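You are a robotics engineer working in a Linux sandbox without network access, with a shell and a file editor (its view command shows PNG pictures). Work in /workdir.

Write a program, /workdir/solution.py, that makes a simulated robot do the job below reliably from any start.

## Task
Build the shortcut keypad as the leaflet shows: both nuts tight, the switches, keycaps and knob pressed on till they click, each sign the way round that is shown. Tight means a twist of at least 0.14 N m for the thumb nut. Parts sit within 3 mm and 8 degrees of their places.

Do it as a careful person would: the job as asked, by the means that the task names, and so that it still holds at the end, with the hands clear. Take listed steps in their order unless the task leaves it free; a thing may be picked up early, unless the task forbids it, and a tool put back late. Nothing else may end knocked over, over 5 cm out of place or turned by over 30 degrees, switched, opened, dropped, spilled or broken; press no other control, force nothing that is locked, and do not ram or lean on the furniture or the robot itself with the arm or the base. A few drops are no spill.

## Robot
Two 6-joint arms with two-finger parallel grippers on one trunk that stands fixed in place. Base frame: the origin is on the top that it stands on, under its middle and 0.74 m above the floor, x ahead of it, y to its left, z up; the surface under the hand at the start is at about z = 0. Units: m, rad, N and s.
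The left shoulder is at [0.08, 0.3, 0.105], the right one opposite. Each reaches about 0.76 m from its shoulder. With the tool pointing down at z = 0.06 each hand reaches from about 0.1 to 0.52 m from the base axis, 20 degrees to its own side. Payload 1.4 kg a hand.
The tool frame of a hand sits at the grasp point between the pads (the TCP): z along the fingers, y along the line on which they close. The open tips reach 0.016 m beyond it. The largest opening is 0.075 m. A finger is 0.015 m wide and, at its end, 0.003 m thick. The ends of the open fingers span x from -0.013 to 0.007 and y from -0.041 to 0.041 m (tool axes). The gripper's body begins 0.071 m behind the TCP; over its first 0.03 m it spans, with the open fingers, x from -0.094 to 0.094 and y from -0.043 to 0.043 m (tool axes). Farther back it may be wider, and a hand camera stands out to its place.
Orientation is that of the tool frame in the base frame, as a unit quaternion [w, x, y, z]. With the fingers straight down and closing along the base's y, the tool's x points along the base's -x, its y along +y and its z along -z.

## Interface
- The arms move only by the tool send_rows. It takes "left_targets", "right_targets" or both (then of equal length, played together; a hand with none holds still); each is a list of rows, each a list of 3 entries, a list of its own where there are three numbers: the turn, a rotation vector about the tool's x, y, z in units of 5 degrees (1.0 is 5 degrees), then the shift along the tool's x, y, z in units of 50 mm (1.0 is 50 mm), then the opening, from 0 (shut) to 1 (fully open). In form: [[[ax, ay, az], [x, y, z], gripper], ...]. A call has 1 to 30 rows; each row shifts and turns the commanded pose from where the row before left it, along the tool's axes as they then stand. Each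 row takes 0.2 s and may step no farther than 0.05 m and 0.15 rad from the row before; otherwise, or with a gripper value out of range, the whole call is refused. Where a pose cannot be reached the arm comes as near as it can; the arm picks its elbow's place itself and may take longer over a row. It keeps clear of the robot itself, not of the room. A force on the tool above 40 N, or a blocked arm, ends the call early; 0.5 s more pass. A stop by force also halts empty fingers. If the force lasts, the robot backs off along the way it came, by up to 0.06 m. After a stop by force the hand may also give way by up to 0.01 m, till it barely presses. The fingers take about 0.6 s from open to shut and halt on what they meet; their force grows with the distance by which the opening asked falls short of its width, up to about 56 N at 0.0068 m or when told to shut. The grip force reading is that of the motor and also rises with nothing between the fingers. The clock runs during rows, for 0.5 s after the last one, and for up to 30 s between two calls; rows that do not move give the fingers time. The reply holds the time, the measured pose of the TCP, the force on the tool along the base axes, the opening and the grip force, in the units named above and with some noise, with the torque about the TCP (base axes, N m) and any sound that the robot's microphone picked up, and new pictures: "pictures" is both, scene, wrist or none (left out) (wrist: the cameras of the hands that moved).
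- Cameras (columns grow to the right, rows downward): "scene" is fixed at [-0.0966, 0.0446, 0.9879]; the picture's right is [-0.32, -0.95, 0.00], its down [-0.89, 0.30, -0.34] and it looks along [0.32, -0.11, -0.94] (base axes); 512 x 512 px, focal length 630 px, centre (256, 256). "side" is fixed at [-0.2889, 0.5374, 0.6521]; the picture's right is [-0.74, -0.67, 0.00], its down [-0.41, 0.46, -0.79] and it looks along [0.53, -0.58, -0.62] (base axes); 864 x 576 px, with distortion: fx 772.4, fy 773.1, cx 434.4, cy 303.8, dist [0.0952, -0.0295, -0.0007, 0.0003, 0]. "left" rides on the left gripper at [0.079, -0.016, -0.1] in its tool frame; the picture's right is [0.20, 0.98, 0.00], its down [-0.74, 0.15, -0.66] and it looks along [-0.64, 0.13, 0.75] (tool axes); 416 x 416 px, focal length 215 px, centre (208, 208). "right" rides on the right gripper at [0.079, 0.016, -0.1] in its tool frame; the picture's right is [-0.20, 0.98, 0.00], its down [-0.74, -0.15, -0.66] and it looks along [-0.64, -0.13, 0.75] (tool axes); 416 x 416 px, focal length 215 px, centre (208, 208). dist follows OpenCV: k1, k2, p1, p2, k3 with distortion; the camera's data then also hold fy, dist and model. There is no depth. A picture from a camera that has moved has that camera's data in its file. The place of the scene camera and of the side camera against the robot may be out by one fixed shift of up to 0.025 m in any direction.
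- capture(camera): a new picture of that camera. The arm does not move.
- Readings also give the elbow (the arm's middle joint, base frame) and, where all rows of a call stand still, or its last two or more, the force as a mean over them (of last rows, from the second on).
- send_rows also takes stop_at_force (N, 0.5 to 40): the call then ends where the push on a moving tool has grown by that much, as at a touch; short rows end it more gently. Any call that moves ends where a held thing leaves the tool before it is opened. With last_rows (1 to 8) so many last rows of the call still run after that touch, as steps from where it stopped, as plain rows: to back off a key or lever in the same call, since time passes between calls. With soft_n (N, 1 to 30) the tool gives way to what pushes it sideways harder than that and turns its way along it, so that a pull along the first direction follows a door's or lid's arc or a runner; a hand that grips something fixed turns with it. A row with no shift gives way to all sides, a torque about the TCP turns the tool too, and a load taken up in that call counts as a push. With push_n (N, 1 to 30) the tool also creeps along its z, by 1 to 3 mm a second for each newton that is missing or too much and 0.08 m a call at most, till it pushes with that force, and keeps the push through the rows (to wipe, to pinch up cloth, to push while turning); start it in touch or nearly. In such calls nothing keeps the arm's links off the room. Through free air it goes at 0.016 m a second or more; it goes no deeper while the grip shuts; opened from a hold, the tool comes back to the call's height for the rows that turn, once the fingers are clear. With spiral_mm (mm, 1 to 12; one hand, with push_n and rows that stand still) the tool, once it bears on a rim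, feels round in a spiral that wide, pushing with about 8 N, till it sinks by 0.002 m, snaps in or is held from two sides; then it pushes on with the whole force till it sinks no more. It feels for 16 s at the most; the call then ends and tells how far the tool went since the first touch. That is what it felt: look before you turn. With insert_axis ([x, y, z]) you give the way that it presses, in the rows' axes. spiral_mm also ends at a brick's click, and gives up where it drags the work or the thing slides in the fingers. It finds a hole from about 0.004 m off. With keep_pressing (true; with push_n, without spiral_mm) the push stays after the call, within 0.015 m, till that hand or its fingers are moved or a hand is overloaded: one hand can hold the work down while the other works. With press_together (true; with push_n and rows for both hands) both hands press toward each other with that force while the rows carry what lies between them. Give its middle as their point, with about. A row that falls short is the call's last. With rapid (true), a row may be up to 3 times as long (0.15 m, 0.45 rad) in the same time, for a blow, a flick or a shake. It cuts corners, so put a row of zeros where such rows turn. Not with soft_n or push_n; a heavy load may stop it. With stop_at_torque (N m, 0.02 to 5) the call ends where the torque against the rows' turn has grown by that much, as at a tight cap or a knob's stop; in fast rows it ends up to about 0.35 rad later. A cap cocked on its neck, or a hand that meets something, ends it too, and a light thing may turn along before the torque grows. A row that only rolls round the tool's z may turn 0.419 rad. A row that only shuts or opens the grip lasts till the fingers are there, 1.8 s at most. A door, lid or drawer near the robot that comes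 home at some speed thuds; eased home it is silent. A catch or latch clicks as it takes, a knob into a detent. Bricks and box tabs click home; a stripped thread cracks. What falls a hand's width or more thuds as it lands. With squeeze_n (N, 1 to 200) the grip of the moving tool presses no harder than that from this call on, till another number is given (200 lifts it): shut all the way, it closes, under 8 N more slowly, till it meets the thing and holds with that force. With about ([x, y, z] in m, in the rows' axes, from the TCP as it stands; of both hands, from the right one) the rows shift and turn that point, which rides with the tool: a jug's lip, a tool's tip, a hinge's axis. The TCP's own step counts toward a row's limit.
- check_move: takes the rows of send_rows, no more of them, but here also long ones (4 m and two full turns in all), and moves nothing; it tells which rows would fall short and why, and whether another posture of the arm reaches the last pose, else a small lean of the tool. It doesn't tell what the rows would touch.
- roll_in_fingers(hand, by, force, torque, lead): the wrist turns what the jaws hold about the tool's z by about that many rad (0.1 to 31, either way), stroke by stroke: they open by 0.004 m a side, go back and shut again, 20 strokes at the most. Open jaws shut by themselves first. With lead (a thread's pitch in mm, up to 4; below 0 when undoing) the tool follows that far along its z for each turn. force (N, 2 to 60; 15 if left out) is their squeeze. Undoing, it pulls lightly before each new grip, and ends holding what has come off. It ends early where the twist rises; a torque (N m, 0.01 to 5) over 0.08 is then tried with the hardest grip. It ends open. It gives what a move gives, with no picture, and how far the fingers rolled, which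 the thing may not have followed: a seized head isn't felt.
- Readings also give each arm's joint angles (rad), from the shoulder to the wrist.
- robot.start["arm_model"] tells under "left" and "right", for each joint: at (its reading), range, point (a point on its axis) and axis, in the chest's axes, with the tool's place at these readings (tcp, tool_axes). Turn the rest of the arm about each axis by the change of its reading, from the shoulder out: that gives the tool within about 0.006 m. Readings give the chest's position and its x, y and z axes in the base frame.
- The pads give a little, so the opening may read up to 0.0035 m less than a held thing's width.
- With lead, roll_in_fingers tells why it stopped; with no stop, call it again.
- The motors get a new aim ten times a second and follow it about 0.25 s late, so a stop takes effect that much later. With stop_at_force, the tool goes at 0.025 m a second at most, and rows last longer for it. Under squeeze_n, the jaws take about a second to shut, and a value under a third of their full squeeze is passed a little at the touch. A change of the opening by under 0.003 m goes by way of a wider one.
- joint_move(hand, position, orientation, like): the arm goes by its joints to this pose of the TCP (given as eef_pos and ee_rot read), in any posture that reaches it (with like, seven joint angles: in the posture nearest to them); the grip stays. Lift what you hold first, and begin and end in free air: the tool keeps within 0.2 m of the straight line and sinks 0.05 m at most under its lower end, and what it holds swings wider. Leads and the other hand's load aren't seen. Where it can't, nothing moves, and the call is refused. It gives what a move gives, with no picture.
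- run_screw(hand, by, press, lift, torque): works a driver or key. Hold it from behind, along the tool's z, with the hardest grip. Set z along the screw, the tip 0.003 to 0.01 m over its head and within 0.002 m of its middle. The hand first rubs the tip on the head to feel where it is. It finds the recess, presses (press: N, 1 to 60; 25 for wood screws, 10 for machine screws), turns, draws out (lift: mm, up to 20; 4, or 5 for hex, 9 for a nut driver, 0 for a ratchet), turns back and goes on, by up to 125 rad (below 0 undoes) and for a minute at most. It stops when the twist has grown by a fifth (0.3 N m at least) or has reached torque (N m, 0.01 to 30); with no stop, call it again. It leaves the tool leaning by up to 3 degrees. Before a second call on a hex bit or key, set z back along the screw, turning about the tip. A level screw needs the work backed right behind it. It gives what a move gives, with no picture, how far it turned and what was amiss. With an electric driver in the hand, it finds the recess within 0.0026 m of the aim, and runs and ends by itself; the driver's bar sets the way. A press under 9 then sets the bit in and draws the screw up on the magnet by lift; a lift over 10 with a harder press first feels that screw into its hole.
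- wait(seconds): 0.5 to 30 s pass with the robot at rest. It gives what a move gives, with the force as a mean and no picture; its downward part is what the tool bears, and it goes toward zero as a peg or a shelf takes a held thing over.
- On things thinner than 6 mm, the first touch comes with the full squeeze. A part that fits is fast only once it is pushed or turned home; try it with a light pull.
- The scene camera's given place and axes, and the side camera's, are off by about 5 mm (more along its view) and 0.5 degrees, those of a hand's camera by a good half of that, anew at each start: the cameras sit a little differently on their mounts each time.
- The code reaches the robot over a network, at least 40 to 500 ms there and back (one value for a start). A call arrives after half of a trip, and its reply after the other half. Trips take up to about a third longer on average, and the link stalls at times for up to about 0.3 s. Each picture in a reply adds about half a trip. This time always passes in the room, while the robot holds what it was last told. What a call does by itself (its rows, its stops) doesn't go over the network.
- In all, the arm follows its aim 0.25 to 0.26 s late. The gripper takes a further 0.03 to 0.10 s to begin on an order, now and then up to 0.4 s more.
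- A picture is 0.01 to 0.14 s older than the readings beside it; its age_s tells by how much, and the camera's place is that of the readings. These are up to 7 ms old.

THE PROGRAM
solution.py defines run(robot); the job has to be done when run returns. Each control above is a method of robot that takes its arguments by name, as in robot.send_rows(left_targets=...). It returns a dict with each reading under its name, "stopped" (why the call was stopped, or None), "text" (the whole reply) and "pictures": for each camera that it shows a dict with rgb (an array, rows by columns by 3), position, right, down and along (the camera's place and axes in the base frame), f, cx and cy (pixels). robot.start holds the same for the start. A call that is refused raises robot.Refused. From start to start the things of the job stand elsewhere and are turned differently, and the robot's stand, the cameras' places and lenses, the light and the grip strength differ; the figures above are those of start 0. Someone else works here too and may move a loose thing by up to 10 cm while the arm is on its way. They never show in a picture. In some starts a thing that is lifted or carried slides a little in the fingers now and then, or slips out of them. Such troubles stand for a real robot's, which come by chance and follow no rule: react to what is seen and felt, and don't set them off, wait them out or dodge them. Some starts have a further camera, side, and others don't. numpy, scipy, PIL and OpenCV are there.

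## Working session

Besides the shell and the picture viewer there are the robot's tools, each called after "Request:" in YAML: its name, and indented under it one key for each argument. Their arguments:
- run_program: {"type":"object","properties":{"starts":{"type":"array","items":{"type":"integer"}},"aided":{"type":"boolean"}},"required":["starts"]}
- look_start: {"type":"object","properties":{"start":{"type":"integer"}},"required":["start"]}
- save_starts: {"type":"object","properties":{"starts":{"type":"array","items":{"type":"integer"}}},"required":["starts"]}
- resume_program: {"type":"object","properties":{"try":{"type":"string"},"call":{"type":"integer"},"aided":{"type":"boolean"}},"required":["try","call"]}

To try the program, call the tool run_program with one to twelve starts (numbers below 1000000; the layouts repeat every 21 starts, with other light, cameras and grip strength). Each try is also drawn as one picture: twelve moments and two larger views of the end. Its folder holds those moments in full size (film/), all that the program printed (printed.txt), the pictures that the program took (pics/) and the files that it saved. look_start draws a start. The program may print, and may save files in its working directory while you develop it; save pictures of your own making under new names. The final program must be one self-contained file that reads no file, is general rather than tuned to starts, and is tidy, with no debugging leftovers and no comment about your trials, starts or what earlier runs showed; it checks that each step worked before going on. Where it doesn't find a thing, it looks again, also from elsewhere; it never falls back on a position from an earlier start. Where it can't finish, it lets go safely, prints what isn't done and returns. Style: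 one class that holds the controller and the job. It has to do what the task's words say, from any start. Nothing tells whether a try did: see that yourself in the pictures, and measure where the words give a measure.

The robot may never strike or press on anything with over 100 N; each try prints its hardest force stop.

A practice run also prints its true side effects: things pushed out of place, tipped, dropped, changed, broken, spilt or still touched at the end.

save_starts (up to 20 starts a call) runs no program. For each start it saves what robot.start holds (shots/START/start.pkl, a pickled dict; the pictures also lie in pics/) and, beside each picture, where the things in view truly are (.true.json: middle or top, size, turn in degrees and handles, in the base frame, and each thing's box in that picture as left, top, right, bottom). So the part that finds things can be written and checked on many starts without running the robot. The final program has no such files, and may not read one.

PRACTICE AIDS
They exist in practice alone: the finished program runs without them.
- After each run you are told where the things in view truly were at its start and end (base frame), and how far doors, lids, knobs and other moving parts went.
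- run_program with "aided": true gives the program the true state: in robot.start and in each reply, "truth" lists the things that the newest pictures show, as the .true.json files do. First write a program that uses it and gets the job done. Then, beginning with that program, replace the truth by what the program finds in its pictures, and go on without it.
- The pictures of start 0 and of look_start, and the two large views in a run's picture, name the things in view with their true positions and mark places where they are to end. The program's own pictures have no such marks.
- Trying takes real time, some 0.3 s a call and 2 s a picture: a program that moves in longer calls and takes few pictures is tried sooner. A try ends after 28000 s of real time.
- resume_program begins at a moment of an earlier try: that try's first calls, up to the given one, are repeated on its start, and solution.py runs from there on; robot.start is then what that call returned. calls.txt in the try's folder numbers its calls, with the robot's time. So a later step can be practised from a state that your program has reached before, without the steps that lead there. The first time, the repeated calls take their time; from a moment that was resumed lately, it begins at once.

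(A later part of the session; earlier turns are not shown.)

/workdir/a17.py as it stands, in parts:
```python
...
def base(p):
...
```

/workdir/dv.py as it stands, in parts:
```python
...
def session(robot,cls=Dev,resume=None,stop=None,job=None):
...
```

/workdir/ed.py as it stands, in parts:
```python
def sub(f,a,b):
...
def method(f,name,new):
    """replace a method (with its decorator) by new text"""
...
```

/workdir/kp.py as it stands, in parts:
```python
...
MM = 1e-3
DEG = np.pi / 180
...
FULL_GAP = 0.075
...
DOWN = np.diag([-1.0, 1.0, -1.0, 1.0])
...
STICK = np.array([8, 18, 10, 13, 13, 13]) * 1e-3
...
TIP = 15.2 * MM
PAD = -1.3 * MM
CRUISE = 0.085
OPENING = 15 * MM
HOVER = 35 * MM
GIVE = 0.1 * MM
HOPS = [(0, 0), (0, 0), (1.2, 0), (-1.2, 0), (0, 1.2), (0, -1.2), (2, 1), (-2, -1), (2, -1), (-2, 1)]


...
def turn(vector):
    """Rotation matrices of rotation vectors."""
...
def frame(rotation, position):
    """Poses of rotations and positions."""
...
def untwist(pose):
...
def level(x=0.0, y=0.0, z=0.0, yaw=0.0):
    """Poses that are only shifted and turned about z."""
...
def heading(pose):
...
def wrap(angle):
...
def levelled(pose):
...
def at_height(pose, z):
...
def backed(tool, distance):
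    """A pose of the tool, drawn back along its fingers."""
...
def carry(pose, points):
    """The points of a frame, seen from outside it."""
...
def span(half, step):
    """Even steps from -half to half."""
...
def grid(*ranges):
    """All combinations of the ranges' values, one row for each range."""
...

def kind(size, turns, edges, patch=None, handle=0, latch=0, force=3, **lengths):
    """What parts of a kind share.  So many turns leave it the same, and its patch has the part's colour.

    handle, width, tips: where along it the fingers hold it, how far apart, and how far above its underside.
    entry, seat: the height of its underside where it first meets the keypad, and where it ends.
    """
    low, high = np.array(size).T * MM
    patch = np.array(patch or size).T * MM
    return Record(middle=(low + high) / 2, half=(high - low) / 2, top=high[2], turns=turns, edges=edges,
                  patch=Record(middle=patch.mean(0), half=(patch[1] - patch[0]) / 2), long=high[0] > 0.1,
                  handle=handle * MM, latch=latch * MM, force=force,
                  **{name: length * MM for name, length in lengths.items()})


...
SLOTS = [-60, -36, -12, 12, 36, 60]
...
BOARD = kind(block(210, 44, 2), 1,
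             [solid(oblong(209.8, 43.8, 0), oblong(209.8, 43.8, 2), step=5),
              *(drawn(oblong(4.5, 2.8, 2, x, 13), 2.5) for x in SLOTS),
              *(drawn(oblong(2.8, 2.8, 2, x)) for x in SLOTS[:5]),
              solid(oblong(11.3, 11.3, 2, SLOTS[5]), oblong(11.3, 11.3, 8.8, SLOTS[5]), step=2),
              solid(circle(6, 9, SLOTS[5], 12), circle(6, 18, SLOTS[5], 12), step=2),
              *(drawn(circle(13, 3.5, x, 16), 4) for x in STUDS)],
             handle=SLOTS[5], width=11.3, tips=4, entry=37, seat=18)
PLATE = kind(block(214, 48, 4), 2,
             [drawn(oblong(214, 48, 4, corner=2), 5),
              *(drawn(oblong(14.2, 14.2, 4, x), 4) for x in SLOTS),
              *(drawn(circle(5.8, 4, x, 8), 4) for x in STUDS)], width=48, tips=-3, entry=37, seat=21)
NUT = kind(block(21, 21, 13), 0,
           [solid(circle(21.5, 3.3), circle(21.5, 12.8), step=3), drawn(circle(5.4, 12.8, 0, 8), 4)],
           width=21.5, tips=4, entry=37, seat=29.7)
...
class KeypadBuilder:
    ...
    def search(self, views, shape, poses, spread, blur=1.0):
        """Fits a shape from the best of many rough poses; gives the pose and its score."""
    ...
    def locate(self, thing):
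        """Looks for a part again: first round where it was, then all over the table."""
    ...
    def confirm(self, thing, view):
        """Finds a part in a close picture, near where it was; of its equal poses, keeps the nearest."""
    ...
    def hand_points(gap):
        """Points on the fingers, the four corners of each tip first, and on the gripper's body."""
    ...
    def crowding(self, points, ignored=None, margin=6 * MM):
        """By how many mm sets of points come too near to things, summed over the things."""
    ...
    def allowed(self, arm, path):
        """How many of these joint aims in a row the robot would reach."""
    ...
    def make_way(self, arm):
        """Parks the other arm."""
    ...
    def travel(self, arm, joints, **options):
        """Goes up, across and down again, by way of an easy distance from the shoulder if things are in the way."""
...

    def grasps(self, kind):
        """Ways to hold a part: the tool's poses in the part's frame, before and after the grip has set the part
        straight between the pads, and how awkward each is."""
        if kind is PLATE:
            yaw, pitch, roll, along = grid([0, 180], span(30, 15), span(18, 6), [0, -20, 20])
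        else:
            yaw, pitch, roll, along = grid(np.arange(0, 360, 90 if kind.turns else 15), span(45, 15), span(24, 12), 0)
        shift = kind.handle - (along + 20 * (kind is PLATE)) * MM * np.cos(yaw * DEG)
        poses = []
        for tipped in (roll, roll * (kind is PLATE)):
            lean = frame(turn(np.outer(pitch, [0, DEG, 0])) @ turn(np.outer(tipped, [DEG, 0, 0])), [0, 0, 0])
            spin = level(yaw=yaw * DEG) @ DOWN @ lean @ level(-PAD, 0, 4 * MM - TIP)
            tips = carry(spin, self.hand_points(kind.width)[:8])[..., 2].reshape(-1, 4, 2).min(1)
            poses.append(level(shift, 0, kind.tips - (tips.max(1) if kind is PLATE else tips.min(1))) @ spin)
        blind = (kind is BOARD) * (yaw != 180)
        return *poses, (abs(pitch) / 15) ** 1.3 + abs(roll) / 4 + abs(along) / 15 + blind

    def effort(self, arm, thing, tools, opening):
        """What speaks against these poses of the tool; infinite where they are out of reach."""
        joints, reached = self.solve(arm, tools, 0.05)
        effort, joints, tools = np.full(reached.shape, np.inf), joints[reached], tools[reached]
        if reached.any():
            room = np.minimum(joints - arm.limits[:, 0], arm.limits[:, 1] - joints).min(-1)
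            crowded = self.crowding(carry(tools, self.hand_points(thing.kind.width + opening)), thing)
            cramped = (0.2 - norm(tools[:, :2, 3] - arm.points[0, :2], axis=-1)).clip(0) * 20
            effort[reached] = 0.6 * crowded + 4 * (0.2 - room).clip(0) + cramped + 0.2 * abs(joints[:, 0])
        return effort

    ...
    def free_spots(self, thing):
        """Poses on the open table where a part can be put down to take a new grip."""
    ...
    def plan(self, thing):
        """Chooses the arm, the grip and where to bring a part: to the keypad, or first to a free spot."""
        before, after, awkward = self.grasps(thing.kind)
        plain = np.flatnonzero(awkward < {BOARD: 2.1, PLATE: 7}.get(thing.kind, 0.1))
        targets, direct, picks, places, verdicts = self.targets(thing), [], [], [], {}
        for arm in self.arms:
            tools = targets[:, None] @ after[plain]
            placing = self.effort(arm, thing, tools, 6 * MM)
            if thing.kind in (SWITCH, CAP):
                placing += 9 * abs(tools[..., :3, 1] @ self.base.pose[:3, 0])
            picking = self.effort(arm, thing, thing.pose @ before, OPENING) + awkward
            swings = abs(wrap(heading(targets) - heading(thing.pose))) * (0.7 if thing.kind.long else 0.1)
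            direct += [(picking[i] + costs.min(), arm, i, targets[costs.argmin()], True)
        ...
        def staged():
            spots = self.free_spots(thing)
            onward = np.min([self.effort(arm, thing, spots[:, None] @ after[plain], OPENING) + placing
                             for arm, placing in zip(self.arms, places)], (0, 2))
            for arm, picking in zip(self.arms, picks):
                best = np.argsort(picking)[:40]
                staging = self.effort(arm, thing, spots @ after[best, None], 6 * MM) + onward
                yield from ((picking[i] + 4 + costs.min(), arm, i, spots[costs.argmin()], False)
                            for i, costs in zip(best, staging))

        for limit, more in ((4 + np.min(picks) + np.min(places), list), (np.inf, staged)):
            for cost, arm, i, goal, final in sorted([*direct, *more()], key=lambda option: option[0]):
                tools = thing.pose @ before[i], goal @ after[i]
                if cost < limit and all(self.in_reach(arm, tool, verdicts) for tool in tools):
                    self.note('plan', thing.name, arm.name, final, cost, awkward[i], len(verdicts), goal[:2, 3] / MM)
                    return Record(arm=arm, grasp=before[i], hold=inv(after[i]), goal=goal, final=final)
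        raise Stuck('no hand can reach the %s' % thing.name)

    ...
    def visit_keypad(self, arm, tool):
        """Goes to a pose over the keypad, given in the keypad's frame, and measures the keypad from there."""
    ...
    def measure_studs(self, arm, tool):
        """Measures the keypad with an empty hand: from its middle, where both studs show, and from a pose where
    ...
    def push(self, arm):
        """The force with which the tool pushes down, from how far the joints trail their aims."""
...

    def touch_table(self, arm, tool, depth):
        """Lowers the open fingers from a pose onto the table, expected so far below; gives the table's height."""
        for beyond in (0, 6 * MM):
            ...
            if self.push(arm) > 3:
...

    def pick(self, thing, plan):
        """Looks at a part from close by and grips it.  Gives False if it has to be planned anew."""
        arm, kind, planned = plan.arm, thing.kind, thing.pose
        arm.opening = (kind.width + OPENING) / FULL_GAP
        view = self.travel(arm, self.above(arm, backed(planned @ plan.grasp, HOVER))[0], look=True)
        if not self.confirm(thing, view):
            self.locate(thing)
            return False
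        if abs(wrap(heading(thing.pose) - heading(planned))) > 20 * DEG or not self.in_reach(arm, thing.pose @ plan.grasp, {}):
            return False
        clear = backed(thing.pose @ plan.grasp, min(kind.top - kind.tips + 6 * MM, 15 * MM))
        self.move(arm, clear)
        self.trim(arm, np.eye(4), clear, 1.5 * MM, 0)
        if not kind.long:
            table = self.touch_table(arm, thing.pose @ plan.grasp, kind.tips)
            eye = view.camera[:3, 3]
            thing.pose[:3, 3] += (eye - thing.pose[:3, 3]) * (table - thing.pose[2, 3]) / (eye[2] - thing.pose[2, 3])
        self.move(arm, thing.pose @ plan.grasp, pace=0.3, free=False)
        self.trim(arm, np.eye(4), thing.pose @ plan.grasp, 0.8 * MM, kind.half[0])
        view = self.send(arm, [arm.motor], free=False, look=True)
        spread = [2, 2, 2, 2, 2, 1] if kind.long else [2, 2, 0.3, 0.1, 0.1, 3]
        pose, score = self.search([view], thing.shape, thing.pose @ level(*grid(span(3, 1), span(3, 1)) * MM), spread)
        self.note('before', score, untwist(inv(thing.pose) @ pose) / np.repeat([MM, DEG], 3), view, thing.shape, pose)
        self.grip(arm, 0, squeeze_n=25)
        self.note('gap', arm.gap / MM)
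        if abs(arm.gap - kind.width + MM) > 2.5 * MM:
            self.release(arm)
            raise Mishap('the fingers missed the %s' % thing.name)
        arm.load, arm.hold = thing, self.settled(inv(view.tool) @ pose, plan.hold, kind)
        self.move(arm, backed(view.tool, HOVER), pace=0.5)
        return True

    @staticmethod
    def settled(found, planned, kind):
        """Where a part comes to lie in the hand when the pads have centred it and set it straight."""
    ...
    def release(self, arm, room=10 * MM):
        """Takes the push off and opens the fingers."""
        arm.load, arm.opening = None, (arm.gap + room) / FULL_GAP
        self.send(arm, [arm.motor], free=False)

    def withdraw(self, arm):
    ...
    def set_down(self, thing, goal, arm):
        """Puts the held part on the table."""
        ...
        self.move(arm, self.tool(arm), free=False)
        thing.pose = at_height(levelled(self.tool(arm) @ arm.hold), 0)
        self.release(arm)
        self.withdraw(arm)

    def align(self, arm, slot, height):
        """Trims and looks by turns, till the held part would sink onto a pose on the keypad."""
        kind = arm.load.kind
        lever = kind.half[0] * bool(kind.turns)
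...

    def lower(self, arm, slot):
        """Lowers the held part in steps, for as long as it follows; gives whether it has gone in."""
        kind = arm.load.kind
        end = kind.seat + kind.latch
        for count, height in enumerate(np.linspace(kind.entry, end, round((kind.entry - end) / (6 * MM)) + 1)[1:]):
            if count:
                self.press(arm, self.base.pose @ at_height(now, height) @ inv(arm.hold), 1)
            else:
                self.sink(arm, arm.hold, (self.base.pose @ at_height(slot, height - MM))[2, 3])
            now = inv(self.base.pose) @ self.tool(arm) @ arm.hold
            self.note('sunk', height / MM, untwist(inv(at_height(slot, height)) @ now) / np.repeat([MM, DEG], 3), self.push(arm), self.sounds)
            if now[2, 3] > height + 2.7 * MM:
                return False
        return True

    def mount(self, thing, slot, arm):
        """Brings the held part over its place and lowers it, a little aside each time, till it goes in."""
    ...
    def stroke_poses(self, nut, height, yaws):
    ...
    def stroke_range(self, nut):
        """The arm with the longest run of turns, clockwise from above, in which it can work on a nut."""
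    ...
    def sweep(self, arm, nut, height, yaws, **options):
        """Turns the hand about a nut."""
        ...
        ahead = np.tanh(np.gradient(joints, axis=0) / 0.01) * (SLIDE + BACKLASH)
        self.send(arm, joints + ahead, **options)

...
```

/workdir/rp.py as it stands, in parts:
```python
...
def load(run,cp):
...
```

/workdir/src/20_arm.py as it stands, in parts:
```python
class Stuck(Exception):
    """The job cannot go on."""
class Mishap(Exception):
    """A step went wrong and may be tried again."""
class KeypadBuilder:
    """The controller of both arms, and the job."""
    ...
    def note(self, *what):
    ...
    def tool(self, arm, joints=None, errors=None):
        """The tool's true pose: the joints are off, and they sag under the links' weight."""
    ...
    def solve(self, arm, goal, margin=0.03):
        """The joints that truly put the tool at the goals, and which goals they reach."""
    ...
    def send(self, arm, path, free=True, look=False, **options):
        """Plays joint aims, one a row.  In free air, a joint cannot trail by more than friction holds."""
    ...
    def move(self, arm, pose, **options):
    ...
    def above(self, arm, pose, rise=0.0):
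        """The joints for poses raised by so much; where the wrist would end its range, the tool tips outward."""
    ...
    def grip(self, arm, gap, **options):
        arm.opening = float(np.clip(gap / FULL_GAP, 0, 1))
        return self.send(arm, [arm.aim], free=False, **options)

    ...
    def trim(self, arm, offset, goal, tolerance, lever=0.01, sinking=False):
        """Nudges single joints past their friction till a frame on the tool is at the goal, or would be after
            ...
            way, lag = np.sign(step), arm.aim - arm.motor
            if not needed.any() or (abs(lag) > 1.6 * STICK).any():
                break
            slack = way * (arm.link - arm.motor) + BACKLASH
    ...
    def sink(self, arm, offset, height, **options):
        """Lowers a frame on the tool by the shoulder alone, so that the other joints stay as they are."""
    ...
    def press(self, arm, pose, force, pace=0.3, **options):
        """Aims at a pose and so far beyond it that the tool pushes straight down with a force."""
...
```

View /workdir/view/a.png

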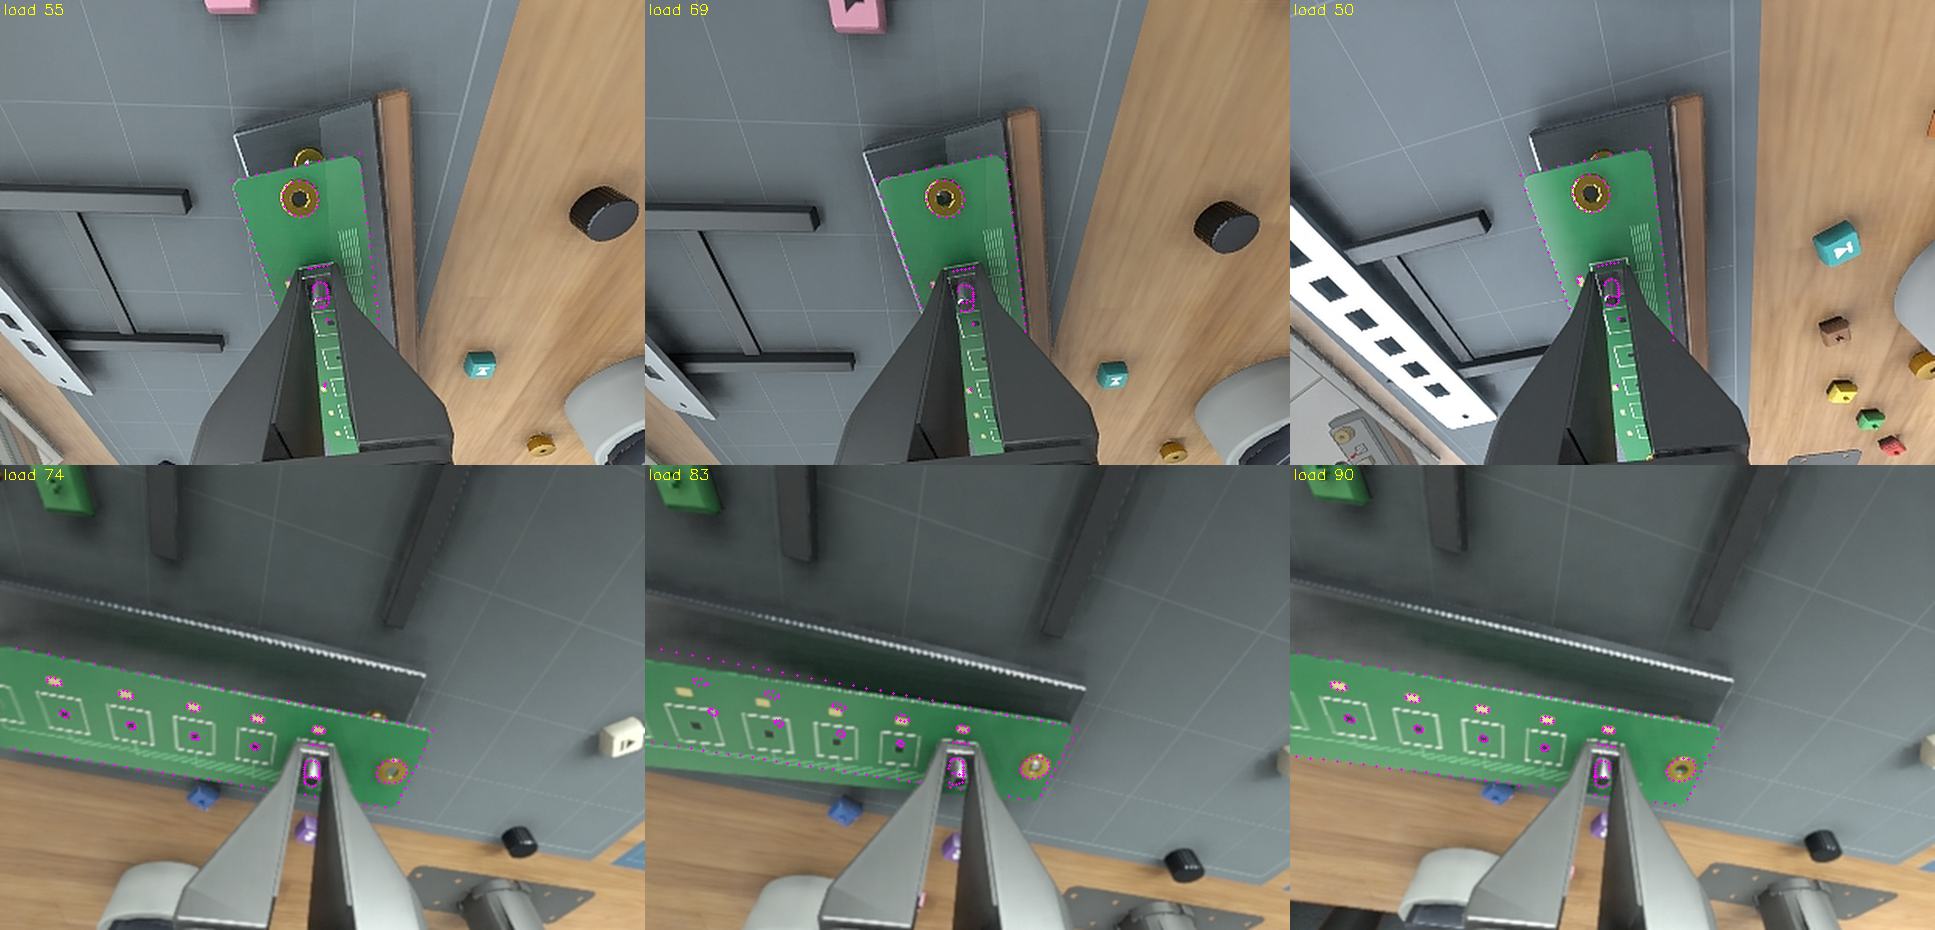

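```bash
cd /workdir && cat > e3.py <<'E'
from ed import *
sub('15_shapes.py',"handle=SLOTS[5], width=11.3, tips=4, entry=37, seat=18)","handle=SLOTS[5], width=11.3, tips=3, floor=2, entry=37, seat=18, force=5)")
sub('15_shapes.py',"width=48, tips=-3, entry=37, seat=21)","width=48, tips=-4, entry=37, seat=21, force=6)")
sub('15_shapes.py',"handle=0, latch=0, force=3, **lengths","handle=0, floor=0, force=3, **lengths")
sub('15_shapes.py',"latch=latch * MM","floor=floor * MM")
method('50_plan.py','grasps','''
    def grasps(self, kind):
        """Ways to hold a part: the tool's poses in the part's frame, before and after the grip has set the part
        straight between the pads, how awkward each is, and whether it will do at the keypad."""
        if kind is PLATE:
            yaw, pitch, roll, along = grid([0, 180], span(30, 15), span(18, 6), [0, -20, 20])
        else:
            yaw, pitch, roll, along = grid(np.arange(0, 360, 90 if kind.turns else 15), span(36, 12), span(24, 12), 0)
        shift = kind.handle - (along + 20 * (kind is PLATE)) * MM * np.cos(yaw * DEG)
        poses = []
        for tipped in (roll, roll * (kind is PLATE)):
            lean = frame(turn(np.outer(pitch, [0, DEG, 0])) @ turn(np.outer(tipped, [DEG, 0, 0])), [0, 0, 0])
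            spin = level(yaw=yaw * DEG) @ DOWN @ lean @ level(-PAD, 0, 4 * MM - TIP)
            tips = carry(spin, self.hand_points(kind.width)[:8])[..., 2].reshape(-1, 4, 2).min(1)
            poses.append(level(shift, 0, kind.tips - (tips.max(1) if kind is PLATE else tips.min(1))) @ spin)
        blind = (kind is BOARD) * (1 - np.cos(yaw * DEG))
        awkward = (abs(pitch) / 12) ** 1.3 + abs(roll) / 4 + abs(along) / 15 + blind
        return *poses, awkward, (roll == 0) & (abs(pitch) <= 15 * kind.long)
''')
sub('50_plan.py',"""            crowded = self.crowding(carry(tools, self.hand_points(thing.kind.width + opening)), thing)
""","""            points = carry(tools, self.hand_points(thing.kind.width + opening))
            crowded = self.crowding(points, thing) + (0.02 - points[:, 64:, 2].min(1)).clip(0) / MM
""")
sub('50_plan.py',"""        before, after, awkward = self.grasps(thing.kind)
        plain = np.flatnonzero(awkward < {BOARD: 2.1, PLATE: 7}.get(thing.kind, 0.1))
""","""        before, after, awkward, plain = self.grasps(thing.kind)
        plain = np.flatnonzero(plain)
""")
sub('50_plan.py',"""            for arm, picking in zip(self.arms, picks):
""","""            if thing.kind is PLATE:
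                spots = spots @ frame(inv(levelled(thing.pose))[:3, :3] @ thing.pose[:3, :3],
                                      [0, 0, PLATE.half[1] * abs(thing.pose[2, 1])])
            for arm, picking in zip(self.arms, picks):
""")
sub('50_plan.py',"all(self.in_reach(arm, tool, verdicts) for tool in tools)","all(self.in_reach(arm, tool, verdicts, 5 * MM) for tool in tools)")
method('50_plan.py','in_reach','''
    def in_reach(self, arm, tool, verdicts, margin):
        """Asks the robot whether it would come down to a pose, and a margin past it, without meeting itself."""
        key = arm.name, tool.tobytes()
        if key not in verdicts:
            self.make_way(arm)
            hover = backed(tool, HOVER)
            poses = [at_height(hover, max(CRUISE, hover[2, 3])), hover, backed(tool, HOVER / 2),
                     *(level(*np.array([[0, 0, -2], [1, 0, 0], [0, 1, 0], [-1, 0, 0], [0, -1, 0]]).T * margin) @ tool)]
            joints, reached = self.above(arm, np.array(poses))
            hub = self.hub(arm, joints[0])
            path = np.vstack([np.linspace(arm.aim, hub, 4)[1:], np.linspace(hub, joints[0], 5)[1:-1], joints])
            verdicts[key] = reached.all() and self.solve(arm, tool, 0.015)[1] and self.allowed(arm, path) == len(path)
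        return verdicts[key]
''')
sub('20_arm.py',"""            if not needed.any() or (abs(lag) > 1.6 * STICK).any():
""","""            near = norm(error[:3]) < tolerance and not needed[5]
            if near or not needed.any() or (abs(lag) > 1.6 * STICK).any():
""")
method('60_handle.py','touch_table','''
    def touch_down(self, arm, tool, depth):
        """Lowers the open fingers from a pose onto what is expected so far below; gives its height."""
        for beyond in (0, 6 * MM):
            self.press(arm, level(0, 0, -depth - beyond) @ tool, 5)
            if self.push(arm) > 3:
                break
        lowest = carry(self.tool(arm), self.hand_points(arm.gap)[:8])[:, 2].min()
        self.note('table', lowest / MM, self.push(arm))
        return lowest + GIVE * self.push(arm)
''')
method('60_handle.py','pick','''
    def pick(self, thing, plan):
        """Looks at a part from close by and grips it.  Gives False if it has to be planned anew."""
        arm, kind, planned = plan.arm, thing.kind, thing.pose
        arm.opening = (kind.width + OPENING) / FULL_GAP
        view = self.travel(arm, self.above(arm, backed(planned @ plan.grasp, HOVER))[0], look=True)
        if not self.confirm(thing, view):
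            self.locate(thing)
            return False
        turned = untwist(inv(planned) @ thing.pose)[3:] / [5, 5, 20]
        if abs(turned).max() > DEG or not self.in_reach(arm, thing.pose @ plan.grasp, {}, MM):
            return False
        clear = backed(thing.pose @ plan.grasp, min(kind.top - kind.tips + 6 * MM, 15 * MM))
        self.move(arm, clear)
        self.trim(arm, np.eye(4), clear, 2 * MM, 0)
        if kind is not PLATE:
            handle, eye = (thing.pose @ level(kind.handle, 0, kind.floor))[:3, 3], view.camera[:3, 3]
            floor = self.touch_down(arm, thing.pose @ plan.grasp, kind.tips - kind.floor)
            thing.pose[:3, 3] += (eye - handle) * (floor - handle[2]) / (eye[2] - handle[2])
        self.move(arm, thing.pose @ plan.grasp, pace=0.3, free=False)
        self.trim(arm, np.eye(4), thing.pose @ plan.grasp, 1.2 * MM, kind.half[0])
        view = self.send(arm, [arm.motor], free=False, look=True)
        spread = [2, 2, 2 if kind is PLATE else 0.3, *([2, 1, 1] if kind.long else [0.1, 0.1, 3])]
        pose, score = self.search([view], thing.shape, thing.pose @ level(*grid(span(3, 1), span(3, 1)) * MM), spread)
        self.note('before', score, untwist(inv(thing.pose) @ pose) / np.repeat([MM, DEG], 3), view, thing.shape, pose)
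        self.grip(arm, 0, squeeze_n=40 if kind.long else 25)
        self.note('gap', arm.gap / MM, (inv(view.tool) @ pose)[:3, 3] / MM)
        if abs(arm.gap - kind.width + MM) > 2.5 * MM:
            raise Mishap('the fingers missed the %s' % thing.name)
        arm.load, arm.hold = thing, self.settled(inv(view.tool) @ pose, plan.hold, kind)
        self.move(arm, backed(view.tool, HOVER), pace=0.5)
        return True
''')
sub('60_handle.py',"""        thing.pose = at_height(levelled(self.tool(arm) @ arm.hold), 0)
""","""        thing.pose = at_height(levelled(self.tool(arm) @ arm.hold), 0)
""")
method('60_handle.py','lower','''
    def lower(self, arm, slot):
        """Lowers the held part in steps, for as long as it follows; gives whether it has gone in."""
        kind = arm.load.kind
        for count, height in enumerate(np.linspace(kind.entry, kind.seat, round((kind.entry - kind.seat) / (6 * MM)) + 1)[1:]):
            if count:
                self.press(arm, self.base.pose @ at_height(now, height) @ inv(arm.hold), 1)
            else:
                self.sink(arm, arm.hold, (self.base.pose @ at_height(slot, height - MM))[2, 3])
            now = inv(self.base.pose) @ self.tool(arm) @ arm.hold
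            self.note('sunk', height / MM, untwist(inv(at_height(slot, height)) @ now) / np.repeat([MM, DEG], 3), self.push(arm), self.sounds)
            if now[2, 3] > height + 2.7 * MM:
                return count > 0 and now[2, 3] < kind.entry - 8 * MM
        return True
''')
sub('60_handle.py',"""        self.withdraw(arm)

    # ------------------------------------------------------------------ the nuts""","""        self.withdraw(arm)
        self.note('left', self.sounds)
        self.sounds = []

    # ------------------------------------------------------------------ the nuts""")
method('60_handle.py','tighten','''
    def turn_to(self, arm, nut, height, yaws, yaw, **options):
        """Turns the hand about a nut as fast as it goes; gives how far it has turned clockwise."""
        start = self.stroke_angle(arm, yaws)
        self.sweep(arm, nut, height, np.linspace(start, yaw, int(abs(yaw - start) / (22 * DEG)) + 2), rapid=True, **options)
        return start - self.stroke_angle(arm, yaws)

    def stroke_angle(self, arm, yaws):
        return yaws.mean() + wrap(heading(inv(self.base.pose) @ self.tool(arm) @ DOWN) - yaws.mean())

    def draw_tight(self, arm, nut, yaws):
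        """Turns a nut on in small steps with a firm grip; gives whether the twist has reached its mark."""
        start, twists = min(yaws.mean() + 45 * DEG, yaws[0]), [0]
        self.turn_to(arm, nut, 0.030, yaws, start)
        self.grip(arm, 0, squeeze_n=40)
        for yaw in np.arange(start, max(start - 100 * DEG, yaws[-1]) + 6 * DEG, -6 * DEG):
            self.sweep(arm, nut, 0.028, yaw - np.array([0, 3, 6]) * DEG, free=False)
            twists.append(self.reply[arm.name + '_ft_torque'][2])
            if np.mean(twists[-2:]) > TIGHT:
                break
        self.note('draw', np.array(twists) * 100, arm.gap / MM)
        self.release(arm, 12 * MM)
        return np.mean(twists[-2:]) > TIGHT

    def tighten(self, nut):
        """Runs a nut down its stud stroke by stroke, then draws it tight."""
        (arm, yaws), turned = self.stroke_range(nut), 0
        arm.opening = (NUT.width + 12 * MM) / FULL_GAP
        self.visit_keypad(arm, inv(self.base.pose) @ self.stroke_poses(nut, 0.055, yaws.mean()))
        self.move(arm, self.stroke_poses(nut, 0.047, yaws.mean()))
        self.trim(arm, np.eye(4), self.stroke_poses(nut, 0.047, yaws.mean()), 1.5 * MM, 0)
        self.move(arm, self.stroke_poses(nut, 0.032, yaws.mean()))
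        while turned < 10 * 2 * np.pi:
            height = max(0.032 - turned / (2 * np.pi) * 0.5 * MM, 0.029)
            self.turn_to(arm, nut, height, yaws, yaws[0])
            self.grip(arm, 0, squeeze_n=10)
            gap = arm.gap
            turned += self.turn_to(arm, nut, height, yaws, yaws[-1], free=False, stop_at_torque=0.1)
            stopped = self.reply['stopped']
            self.note('stroke', turned / DEG, gap / MM, (inv(self.stroke_poses(nut, height, self.stroke_angle(arm, yaws))) @ self.tool(arm))[:3, 3] / MM, self.reply[arm.name + '_ft_torque'][2] * 100, bool(stopped))
            self.release(arm, 12 * MM)
            if (stopped or turned > 6.5 * 2 * np.pi) and self.draw_tight(arm, nut, yaws):
                nut.slot = at_height(nut.slot, 25 * MM)
                return self.withdraw(arm)
        raise Stuck('the %s does not get tight' % nut.name)
''')
sub('60_handle.py',"self.send(arm, joints + ahead, **options)","self.send(arm, (joints + ahead)[1:], **options)")
sub('00_head.py',"GIVE = 0.1 * MM\n","GIVE = 0.1 * MM\nTIGHT = 0.3\n")
method('70_job.py','fit','''
    def bring(self, thing):
        """Takes one part from where it lies to its place, or one step nearer; gives whether it is there."""
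        if thing.pose is None and not self.locate(thing):
            raise Stuck('the %s is nowhere to be seen' % thing.name)
        plan = self.plan(thing)
        slot = inv(self.base.pose) @ plan.goal
        if plan.final and thing.kind.long:
            self.measure_studs(plan.arm, at_height(slot, 0.052) @ inv(plan.hold))
        if not self.pick(thing, plan):
            return False
        if plan.final:
            self.mount(thing, slot, plan.arm)
        else:
            self.set_down(thing, plan.goal, plan.arm)
        return plan.final

    def recover(self, thing):
        """After a mishap: puts down what is still held, or lets go and looks where the part has got to."""
        arm = self.busy
        if arm.load and arm.gap > thing.kind.width - 5 * MM:
            self.withdraw(arm)
            spots = self.free_spots(thing)
            return self.set_down(thing, spots[self.effort(arm, thing, spots @ inv(arm.hold), 6 * MM).argmin()], arm)
        if arm.load:
            thing.pose = at_height(levelled(self.tool(arm) @ arm.hold), 0)
        self.release(arm, max(thing.kind.width + 10 * MM - arm.gap, 0))
        self.withdraw(arm)
        self.locate(thing)

    def fit(self, thing):
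        """Brings one part to its place, trying again after mishaps."""
        for _ in range(10):
            try:
                if self.bring(thing):
                    return self.tighten(thing) if thing.kind is NUT else None
            except Mishap as mishap:
                self.note('MISHAP', str(mishap)[:110], self.sounds)
                self.recover(thing)
        raise Stuck('the %s could not be fitted' % thing.name)
''')
sub('20_arm.py',"arm.opening = float(np.clip(gap / FULL_GAP, 0, 1))","arm.opening = float(np.clip(gap / FULL_GAP, 0, 1))")
sub('60_handle.py',"arm.load, arm.opening = None, (arm.gap + room) / FULL_GAP","arm.load, arm.opening = None, min((arm.gap + room) / FULL_GAP, 1)")
E
python3 e3.py && ./mk.sh && python3 -c "
from kp import *
print(KeypadBuilder.hand_points(.02)[60:68]*1e3)"
cat > solution.py <<'E'
import sys; sys.path.insert(0,'/workdir')
from dv import *
def run(robot): session(robot)
E
```

```text
[[  16.  -10.  -68.]
 [  16.   10.  -68.]
 [  16.  -39.  -68.]
 [  16.   39.  -68.]
 [ -90.  -40.  -71.]
 [ -90.  -40. -100.]
 [ -90.  -20.  -71.]
 [ -90.  -20. -100.]]
```

Request:
run_program:
  starts: [64,65,66,67,68,74]
  aided: true

```text
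start 64: the program ran to its end; ended at 1992 s after 1429 calls; force stops 0; side effects: none; picture: runs/043_start64/film.png
truly, at the start (base frame, m): keypad base middle [0.118, -0.071, 0.019], turned 93.0 degrees; circuit board middle [0.346, -0.059, 0.019], turned -87.0 degrees; switch plate middle [0.435, -0.059, 0.012], turned -91.0 degrees; thumb nut middle [0.439, 0.083, 0.007], turned -23.0 degrees; thumb nut middle [0.153, 0.262, 0.007], turned 134.0 degrees; red key switch middle [0.228, 0.185, 0.008], turned -138.0 degrees; blue key switch middle [0.187, -0.191, 0.008], turned -149.0 degrees; yellow key switch middle [0.242, -0.004, 0.008], turned 76.0 degrees; green key switch middle [0.333, 0.195, 0.008], turned -159.0 degrees; brown key switch middle [0.384, 0.224, 0.008], turned 126.0 degrees; teal keycap middle [0.031, -0.102, 0.006], turned 130.0 degrees; orange keycap middle [0.441, -0.281, 0.006], turned 76.0 degrees; purple keycap middle [0.195, -0.046, 0.006], turned 128.0 degrees; pink keycap middle [0.242, -0.353, 0.006], turned 48.0 degrees; cream keycap middle [0.286, -0.296, 0.006], turned -52.0 degrees; knurled knob middle [0.227, -0.131, 0.009], turned 48.0 degrees
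truly, at the end (base frame, m): keypad base middle [0.117, -0.069, 0.019], turned 93.0 degrees; circuit board middle [0.11, -0.069, 0.027], turned 93.0 degrees; switch plate middle [0.109, -0.069, 0.023], turned -87.0 degrees; thumb nut middle [0.105, 0.026, 0.032], turned -45.0 degrees; thumb nut middle [0.114, -0.164, 0.032], turned 102.0 degrees; red key switch middle [0.112, -0.129, 0.027], turned -178.0 degrees; blue key switch middle [0.111, -0.105, 0.027], turned -177.0 degrees; yellow key switch middle [0.11, -0.081, 0.027], turned 2.0 degrees; green key switch middle [0.109, -0.057, 0.027], turned -176.0 degrees; brown key switch middle [0.108, -0.033, 0.027], turned 92.0 degrees; teal keycap middle [0.112, -0.129, 0.037], turned 94.0 degrees; orange keycap middle [0.111, -0.105, 0.037], turned 93.0 degrees; purple keycap middle [0.11, -0.081, 0.037], turned 93.0 degrees; pink keycap middle [0.109, -0.057, 0.037], turned 94.0 degrees; cream keycap middle [0.108, -0.033, 0.037], turned 93.0 degrees; knurled knob middle [0.107, -0.009, 0.034], turned 44.0 degrees
cpu 124

start 65: the program ran to its end; ended at 1690 s after 1322 calls; force stops 1, the hardest at 40 N; side effects: none; picture: runs/043_start65/film.png
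truly, at the start (base frame, m): keypad base middle [0.234, -0.091, 0.019], turned -98.0 degrees; circuit board middle [0.354, -0.097, 0.019], turned -87.0 degrees; switch plate middle [0.45, -0.099, 0.012], turned -83.0 degrees; thumb nut middle [0.293, 0.19, 0.007], turned 117.0 degrees; thumb nut middle [0.172, 0.1, 0.007], turned -40.0 degrees; red key switch middle [0.343, 0.067, 0.008], turned 141.0 degrees; blue key switch middle [0.152, -0.017, 0.008], turned 84.0 degrees; yellow key switch middle [0.224, 0.099, 0.008], turned 83.0 degrees; green key switch middle [0.44, 0.115, 0.008], turned 96.0 degrees; brown key switch middle [0.329, 0.243, 0.008], turned 48.0 degrees; teal keycap middle [0.147, -0.178, 0.006], turned 31.0 degrees; orange keycap middle [0.207, -0.33, 0.006], turned 109.0 degrees; purple keycap middle [0.094, -0.134, 0.006], turned 49.0 degrees; pink keycap middle [0.428, -0.251, 0.006], turned 31.0 degrees; cream keycap middle [0.338, -0.415, 0.006], turned -48.0 degrees; knurled knob middle [0.3, -0.303, 0.009], turned -97.0 degrees
truly, at the end (base frame, m): keypad base middle [0.233, -0.091, 0.019], turned -99.0 degrees; circuit board middle [0.24, -0.092, 0.027], turned -99.0 degrees; switch plate middle [0.24, -0.092, 0.023], turned -99.0 degrees; thumb nut middle [0.225, -0.186, 0.032], turned 40.0 degrees; thumb nut middle [0.254, 0.002, 0.032], turned -84.0 degrees; red key switch middle [0.249, -0.033, 0.03], turned 173.0 degrees; blue key switch middle [0.245, -0.056, 0.028], turned 81.0 degrees; yellow key switch middle [0.242, -0.08, 0.028], turned 81.0 degrees; green key switch middle [0.238, -0.104, 0.027], turned -9.0 degrees; brown key switch middle [0.234, -0.127, 0.028], turned 81.0 degrees; teal keycap middle [0.248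, -0.037, 0.04], turned -97.0 degrees; orange keycap middle [0.245, -0.056, 0.037], turned -98.0 degrees; purple keycap middle [0.242, -0.08, 0.037], turned -99.0 degrees; pink keycap middle [0.238, -0.104, 0.037], turned -99.0 degrees; cream keycap middle [0.234, -0.127, 0.037], turned -99.0 degrees; knurled knob middle [0.231, -0.151, 0.034], turned -105.0 degrees
cpu 128

start 66: the program ran to its end; ended at 189 s after 107 calls; force stops 0; side effects: kp plate is still touched; picture: runs/043_start66/film.png
truly, at the start (base frame, m): keypad base middle [0.215, -0.013, 0.019], turned -87.0 degrees; circuit board middle [0.343, 0.266, 0.009], turned 151.0 degrees; switch plate middle [0.399, -0.056, 0.012], turned -88.0 degrees; thumb nut middle [0.297, 0.13, 0.007], turned -127.0 degrees; thumb nut middle [0.247, 0.15, 0.007], turned -113.0 degrees; red key switch middle [0.347, 0.103, 0.008], turned 162.0 degrees; blue key switch middle [0.14, -0.02, 0.008], turned 60.0 degrees; yellow key switch middle [-0.004, 0.209, 0.008], turned -40.0 degrees; green key switch middle [0.285, 0.035, 0.008], turned -79.0 degrees; brown key switch middle [0.158, 0.153, 0.008], turned 165.0 degrees; teal keycap middle [0.36, -0.271, 0.006], turned -172.0 degrees; orange keycap middle [0.285, 0.07, 0.006], turned 109.0 degrees; purple keycap middle [0.121, -0.098, 0.006], turned 162.0 degrees; pink keycap middle [0.04, -0.077, 0.006], turned 85.0 degrees; cream keycap middle [0.248, -0.26, 0.006], turned -138.0 degrees; knurled knob middle [0.15, -0.26, 0.009], turned 16.0 degrees
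truly, at the end (base frame, m): keypad base middle [0.215, -0.013, 0.019], turned -87.0 degrees; circuit board middle [0.222, -0.013, 0.027], turned -87.0 degrees; switch plate middle [0.222, -0.037, 0.043], turned -88.0 degrees; thumb nut middle [0.297, 0.13, 0.007], turned -127.0 degrees; thumb nut middle [0.247, 0.15, 0.007], turned -113.0 degrees; red key switch middle [0.347, 0.103, 0.008], turned 162.0 degrees; blue key switch middle [0.14, -0.02, 0.008], turned 60.0 degrees; yellow key switch middle [-0.004, 0.209, 0.008], turned -40.0 degrees; green key switch middle [0.285, 0.035, 0.008], turned -79.0 degrees; brown key switch middle [0.158, 0.153, 0.008], turned 165.0 degrees; teal keycap middle [0.36, -0.271, 0.006], turned -172.0 degrees; orange keycap middle [0.285, 0.07, 0.006], turned 109.0 degrees; purple keycap middle [0.121, -0.098, 0.006], turned 162.0 degrees; pink keycap middle [0.04, -0.077, 0.006], turned 85.0 degrees; cream keycap middle [0.248, -0.26, 0.006], turned -138.0 degrees; knurled knob middle [0.15, -0.26, 0.009], turned 16.0 degrees
EXC error("OpenCV(4.12.0) /io/opencv/modules/imgproc/src/imgwarp.cpp:1703: error: (-215:Assertion failed) !_map1.empty() in function 'remap'\n")
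cpu 60

start 67: the program ran to its end; ended at 949 s after 737 calls; force stops 0; side effects: none; picture: runs/043_start67/film.png
truly, at the start (base frame, m): keypad base middle [0.197, -0.121, 0.019], turned -1.0 degrees; circuit board middle [0.377, 0.032, 0.015], turned -106.0 degrees; switch plate middle [0.419, -0.099, 0.012], turned -89.0 degrees; thumb nut middle [0.237, 0.086, 0.007], turned 18.0 degrees; thumb nut middle [0.295, 0.24, 0.007], turned 139.0 degrees; red key switch middle [0.125, -0.007, 0.008], turned 159.0 degrees; blue key switch middle [0.282, -0.271, 0.008], turned -159.0 degrees; yellow key switch middle [0.288, -0.045, 0.008], turned -152.0 degrees; green key switch middle [0.107, 0.137, 0.008], turned 30.0 degrees; brown key switch middle [0.298, 0.002, 0.008], turned 175.0 degrees; teal keycap middle [0.123, -0.385, 0.006], turned 31.0 degrees; orange keycap middle [0.171, -0.305, 0.006], turned -69.0 degrees; purple keycap middle [0.247, -0.031, 0.006], turned -33.0 degrees; pink keycap middle [0.144, -0.261, 0.006], turned -88.0 degrees; cream keycap middle [0.178, -0.216, 0.006], turned 90.0 degrees; knurled knob middle [0.225, -0.36, 0.009], turned -159.0 degrees
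truly, at the end (base frame, m): keypad base middle [0.197, -0.121, 0.019], turned -1.0 degrees; circuit board middle [0.197, -0.114, 0.027], turned -1.0 degrees; switch plate middle [0.197, -0.114, 0.023], turned 179.0 degrees; thumb nut middle [0.102, -0.113, 0.032], turned -6.0 degrees; red key switch middle [0.125, -0.007, 0.008], turned 159.0 degrees; blue key switch middle [0.282, -0.271, 0.008], turned -159.0 degrees; yellow key switch middle [0.288, -0.045, 0.008], turned -152.0 degrees; green key switch middle [0.107, 0.137, 0.008], turned 30.0 degrees; brown key switch middle [0.298, 0.002, 0.008], turned 175.0 degrees; teal keycap middle [0.123, -0.385, 0.006], turned 31.0 degrees; orange keycap middle [0.171, -0.305, 0.006], turned -69.0 degrees; purple keycap middle [0.247, -0.031, 0.006], turned -33.0 degrees; pink keycap middle [0.144, -0.261, 0.006], turned -88.0 degrees; cream keycap middle [0.178, -0.216, 0.006], turned 90.0 degrees; knurled knob middle [0.225, -0.36, 0.009], turned -159.0 degrees; pointer knob middle [0.225, -0.482, 0.01], turned -70.0 degrees
EXC Stuck('the second nut could not be fitted')
cpu 97

start 68: the program ran to its end; ended at 1127 s after 796 calls; force stops 1, the hardest at 40 N; side effects: none; picture: runs/043_start68/film.png
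truly, at the start (base frame, m): keypad base middle [0.226, 0.323, 0.019], turned -85.0 degrees; circuit board middle [0.166, 0.101, 0.009], turned -148.0 degrees; switch plate middle [0.44, 0.339, 0.012], turned -89.0 degrees; thumb nut middle [0.312, 0.394, 0.007], turned -63.0 degrees; thumb nut middle [0.329, 0.445, 0.007], turned 32.0 degrees; red key switch middle [0.363, 0.407, 0.008], turned 175.0 degrees; blue key switch middle [0.269, 0.542, 0.008], turned 44.0 degrees; yellow key switch middle [0.028, 0.488, 0.008], turned 165.0 degrees; green key switch middle [0.416, 0.571, 0.008], turned -122.0 degrees; brown key switch middle [0.143, 0.243, 0.008], turned 34.0 degrees; teal keycap middle [0.381, 0.151, 0.006], turned -118.0 degrees; orange keycap middle [0.413, 0.023, 0.006], turned 80.0 degrees; purple keycap middle [0.302, 0.027, 0.006], turned -105.0 degrees; pink keycap middle [0.11, 0.376, 0.006], turned 3.0 degrees; cream keycap middle [0.435, 0.146, 0.006], turned -101.0 degrees; knurled knob middle [0.336, 0.145, 0.009], turned -81.0 degrees
truly, at the end (base frame, m): keypad base middle [0.225, 0.323, 0.019], turned -84.0 degrees; circuit board middle [0.232, 0.324, 0.027], turned -84.0 degrees; switch plate middle [0.232, 0.324, 0.023], turned -84.0 degrees; thumb nut middle [0.242, 0.23, 0.032], turned -89.0 degrees; thumb nut middle [0.222, 0.419, 0.032], turned 0.0 degrees; red key switch middle [0.226, 0.384, 0.029], turned 96.0 degrees; blue key switch middle [0.228, 0.36, 0.029], turned 6.0 degrees; yellow key switch middle [0.231, 0.336, 0.027], turned 96.0 degrees; green key switch middle [0.23, 0.314, 0.033], turned -174.0 degrees; brown key switch middle [0.236, 0.288, 0.029], turned 96.0 degrees; teal keycap middle [0.226, 0.384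, 0.038], turned -84.0 degrees; orange keycap middle [0.228, 0.36, 0.038], turned -83.0 degrees; purple keycap middle [0.231, 0.336, 0.037], turned -83.0 degrees; pink keycap middle [0.093, 0.377, 0.006], turned -10.0 degrees; cream keycap middle [0.435, 0.146, 0.006], turned -101.0 degrees; knurled knob middle [0.336, 0.145, 0.009], turned -81.0 degrees
EXC Stuck('no hand can reach the pink keycap')
cpu 112

start 74: the program ran to its end; ended at 245 s after 118 calls; force stops 0; side effects: kp plate is still touched; picture: runs/043_start74/film.png
truly, at the start (base frame, m): keypad base middle [0.232, -0.081, 0.019], turned -77.0 degrees; circuit board middle [0.352, -0.102, 0.019], turned -95.0 degrees; switch plate middle [0.455, -0.108, 0.01], turned -85.0 degrees; thumb nut middle [0.045, 0.073, 0.007], turned 32.0 degrees; thumb nut middle [0.341, 0.089, 0.007], turned -116.0 degrees; red key switch middle [0.234, -0.259, 0.008], turned -53.0 degrees; blue key switch middle [0.417, 0.141, 0.008], turned -136.0 degrees; yellow key switch middle [0.312, 0.141, 0.008], turned -30.0 degrees; green key switch middle [0.104, 0.176, 0.008], turned -142.0 degrees; brown key switch middle [0.16, 0.108, 0.008], turned 77.0 degrees; teal keycap middle [0.137, -0.035, 0.006], turned 95.0 degrees; orange keycap middle [0.26, -0.38, 0.006], turned 161.0 degrees; purple keycap middle [0.139, -0.246, 0.006], turned -72.0 degrees; pink keycap middle [0.289, -0.229, 0.006], turned 1.0 degrees; cream keycap middle [0.397, -0.317, 0.006], turned -53.0 degrees; knurled knob middle [0.116, -0.15, 0.009], turned -84.0 degrees
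truly, at the end (base frame, m): keypad base middle [0.232, -0.081, 0.019], turned -77.0 degrees; circuit board middle [0.239, -0.079, 0.027], turned -77.0 degrees; switch plate middle [0.239, -0.08, 0.047], turned 104.0 degrees; thumb nut middle [0.045, 0.073, 0.007], turned 32.0 degrees; thumb nut middle [0.341, 0.089, 0.007], turned -116.0 degrees; red key switch middle [0.234, -0.259, 0.008], turned -53.0 degrees; blue key switch middle [0.417, 0.141, 0.008], turned -136.0 degrees; yellow key switch middle [0.312, 0.141, 0.008], turned -30.0 degrees; green key switch middle [0.104, 0.176, 0.008], turned -142.0 degrees; brown key switch middle [0.16, 0.108, 0.008], turned 77.0 degrees; teal keycap middle [0.137, -0.035, 0.006], turned 95.0 degrees; orange keycap middle [0.26, -0.38, 0.006], turned 161.0 degrees; purple keycap middle [0.139, -0.246, 0.006], turned -72.0 degrees; pink keycap middle [0.289, -0.229, 0.006], turned 1.0 degrees; cream keycap middle [0.397, -0.317, 0.006], turned -53.0 degrees; knurled knob middle [0.116, -0.15, 0.009], turned -84.0 degrees
EXC error("OpenCV(4.12.0) /io/opencv/modules/imgproc/src/imgwarp.cpp:1703: error: (-215:Assertion failed) !_map1.empty() in function 'remap'\n")
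cpu 66
```

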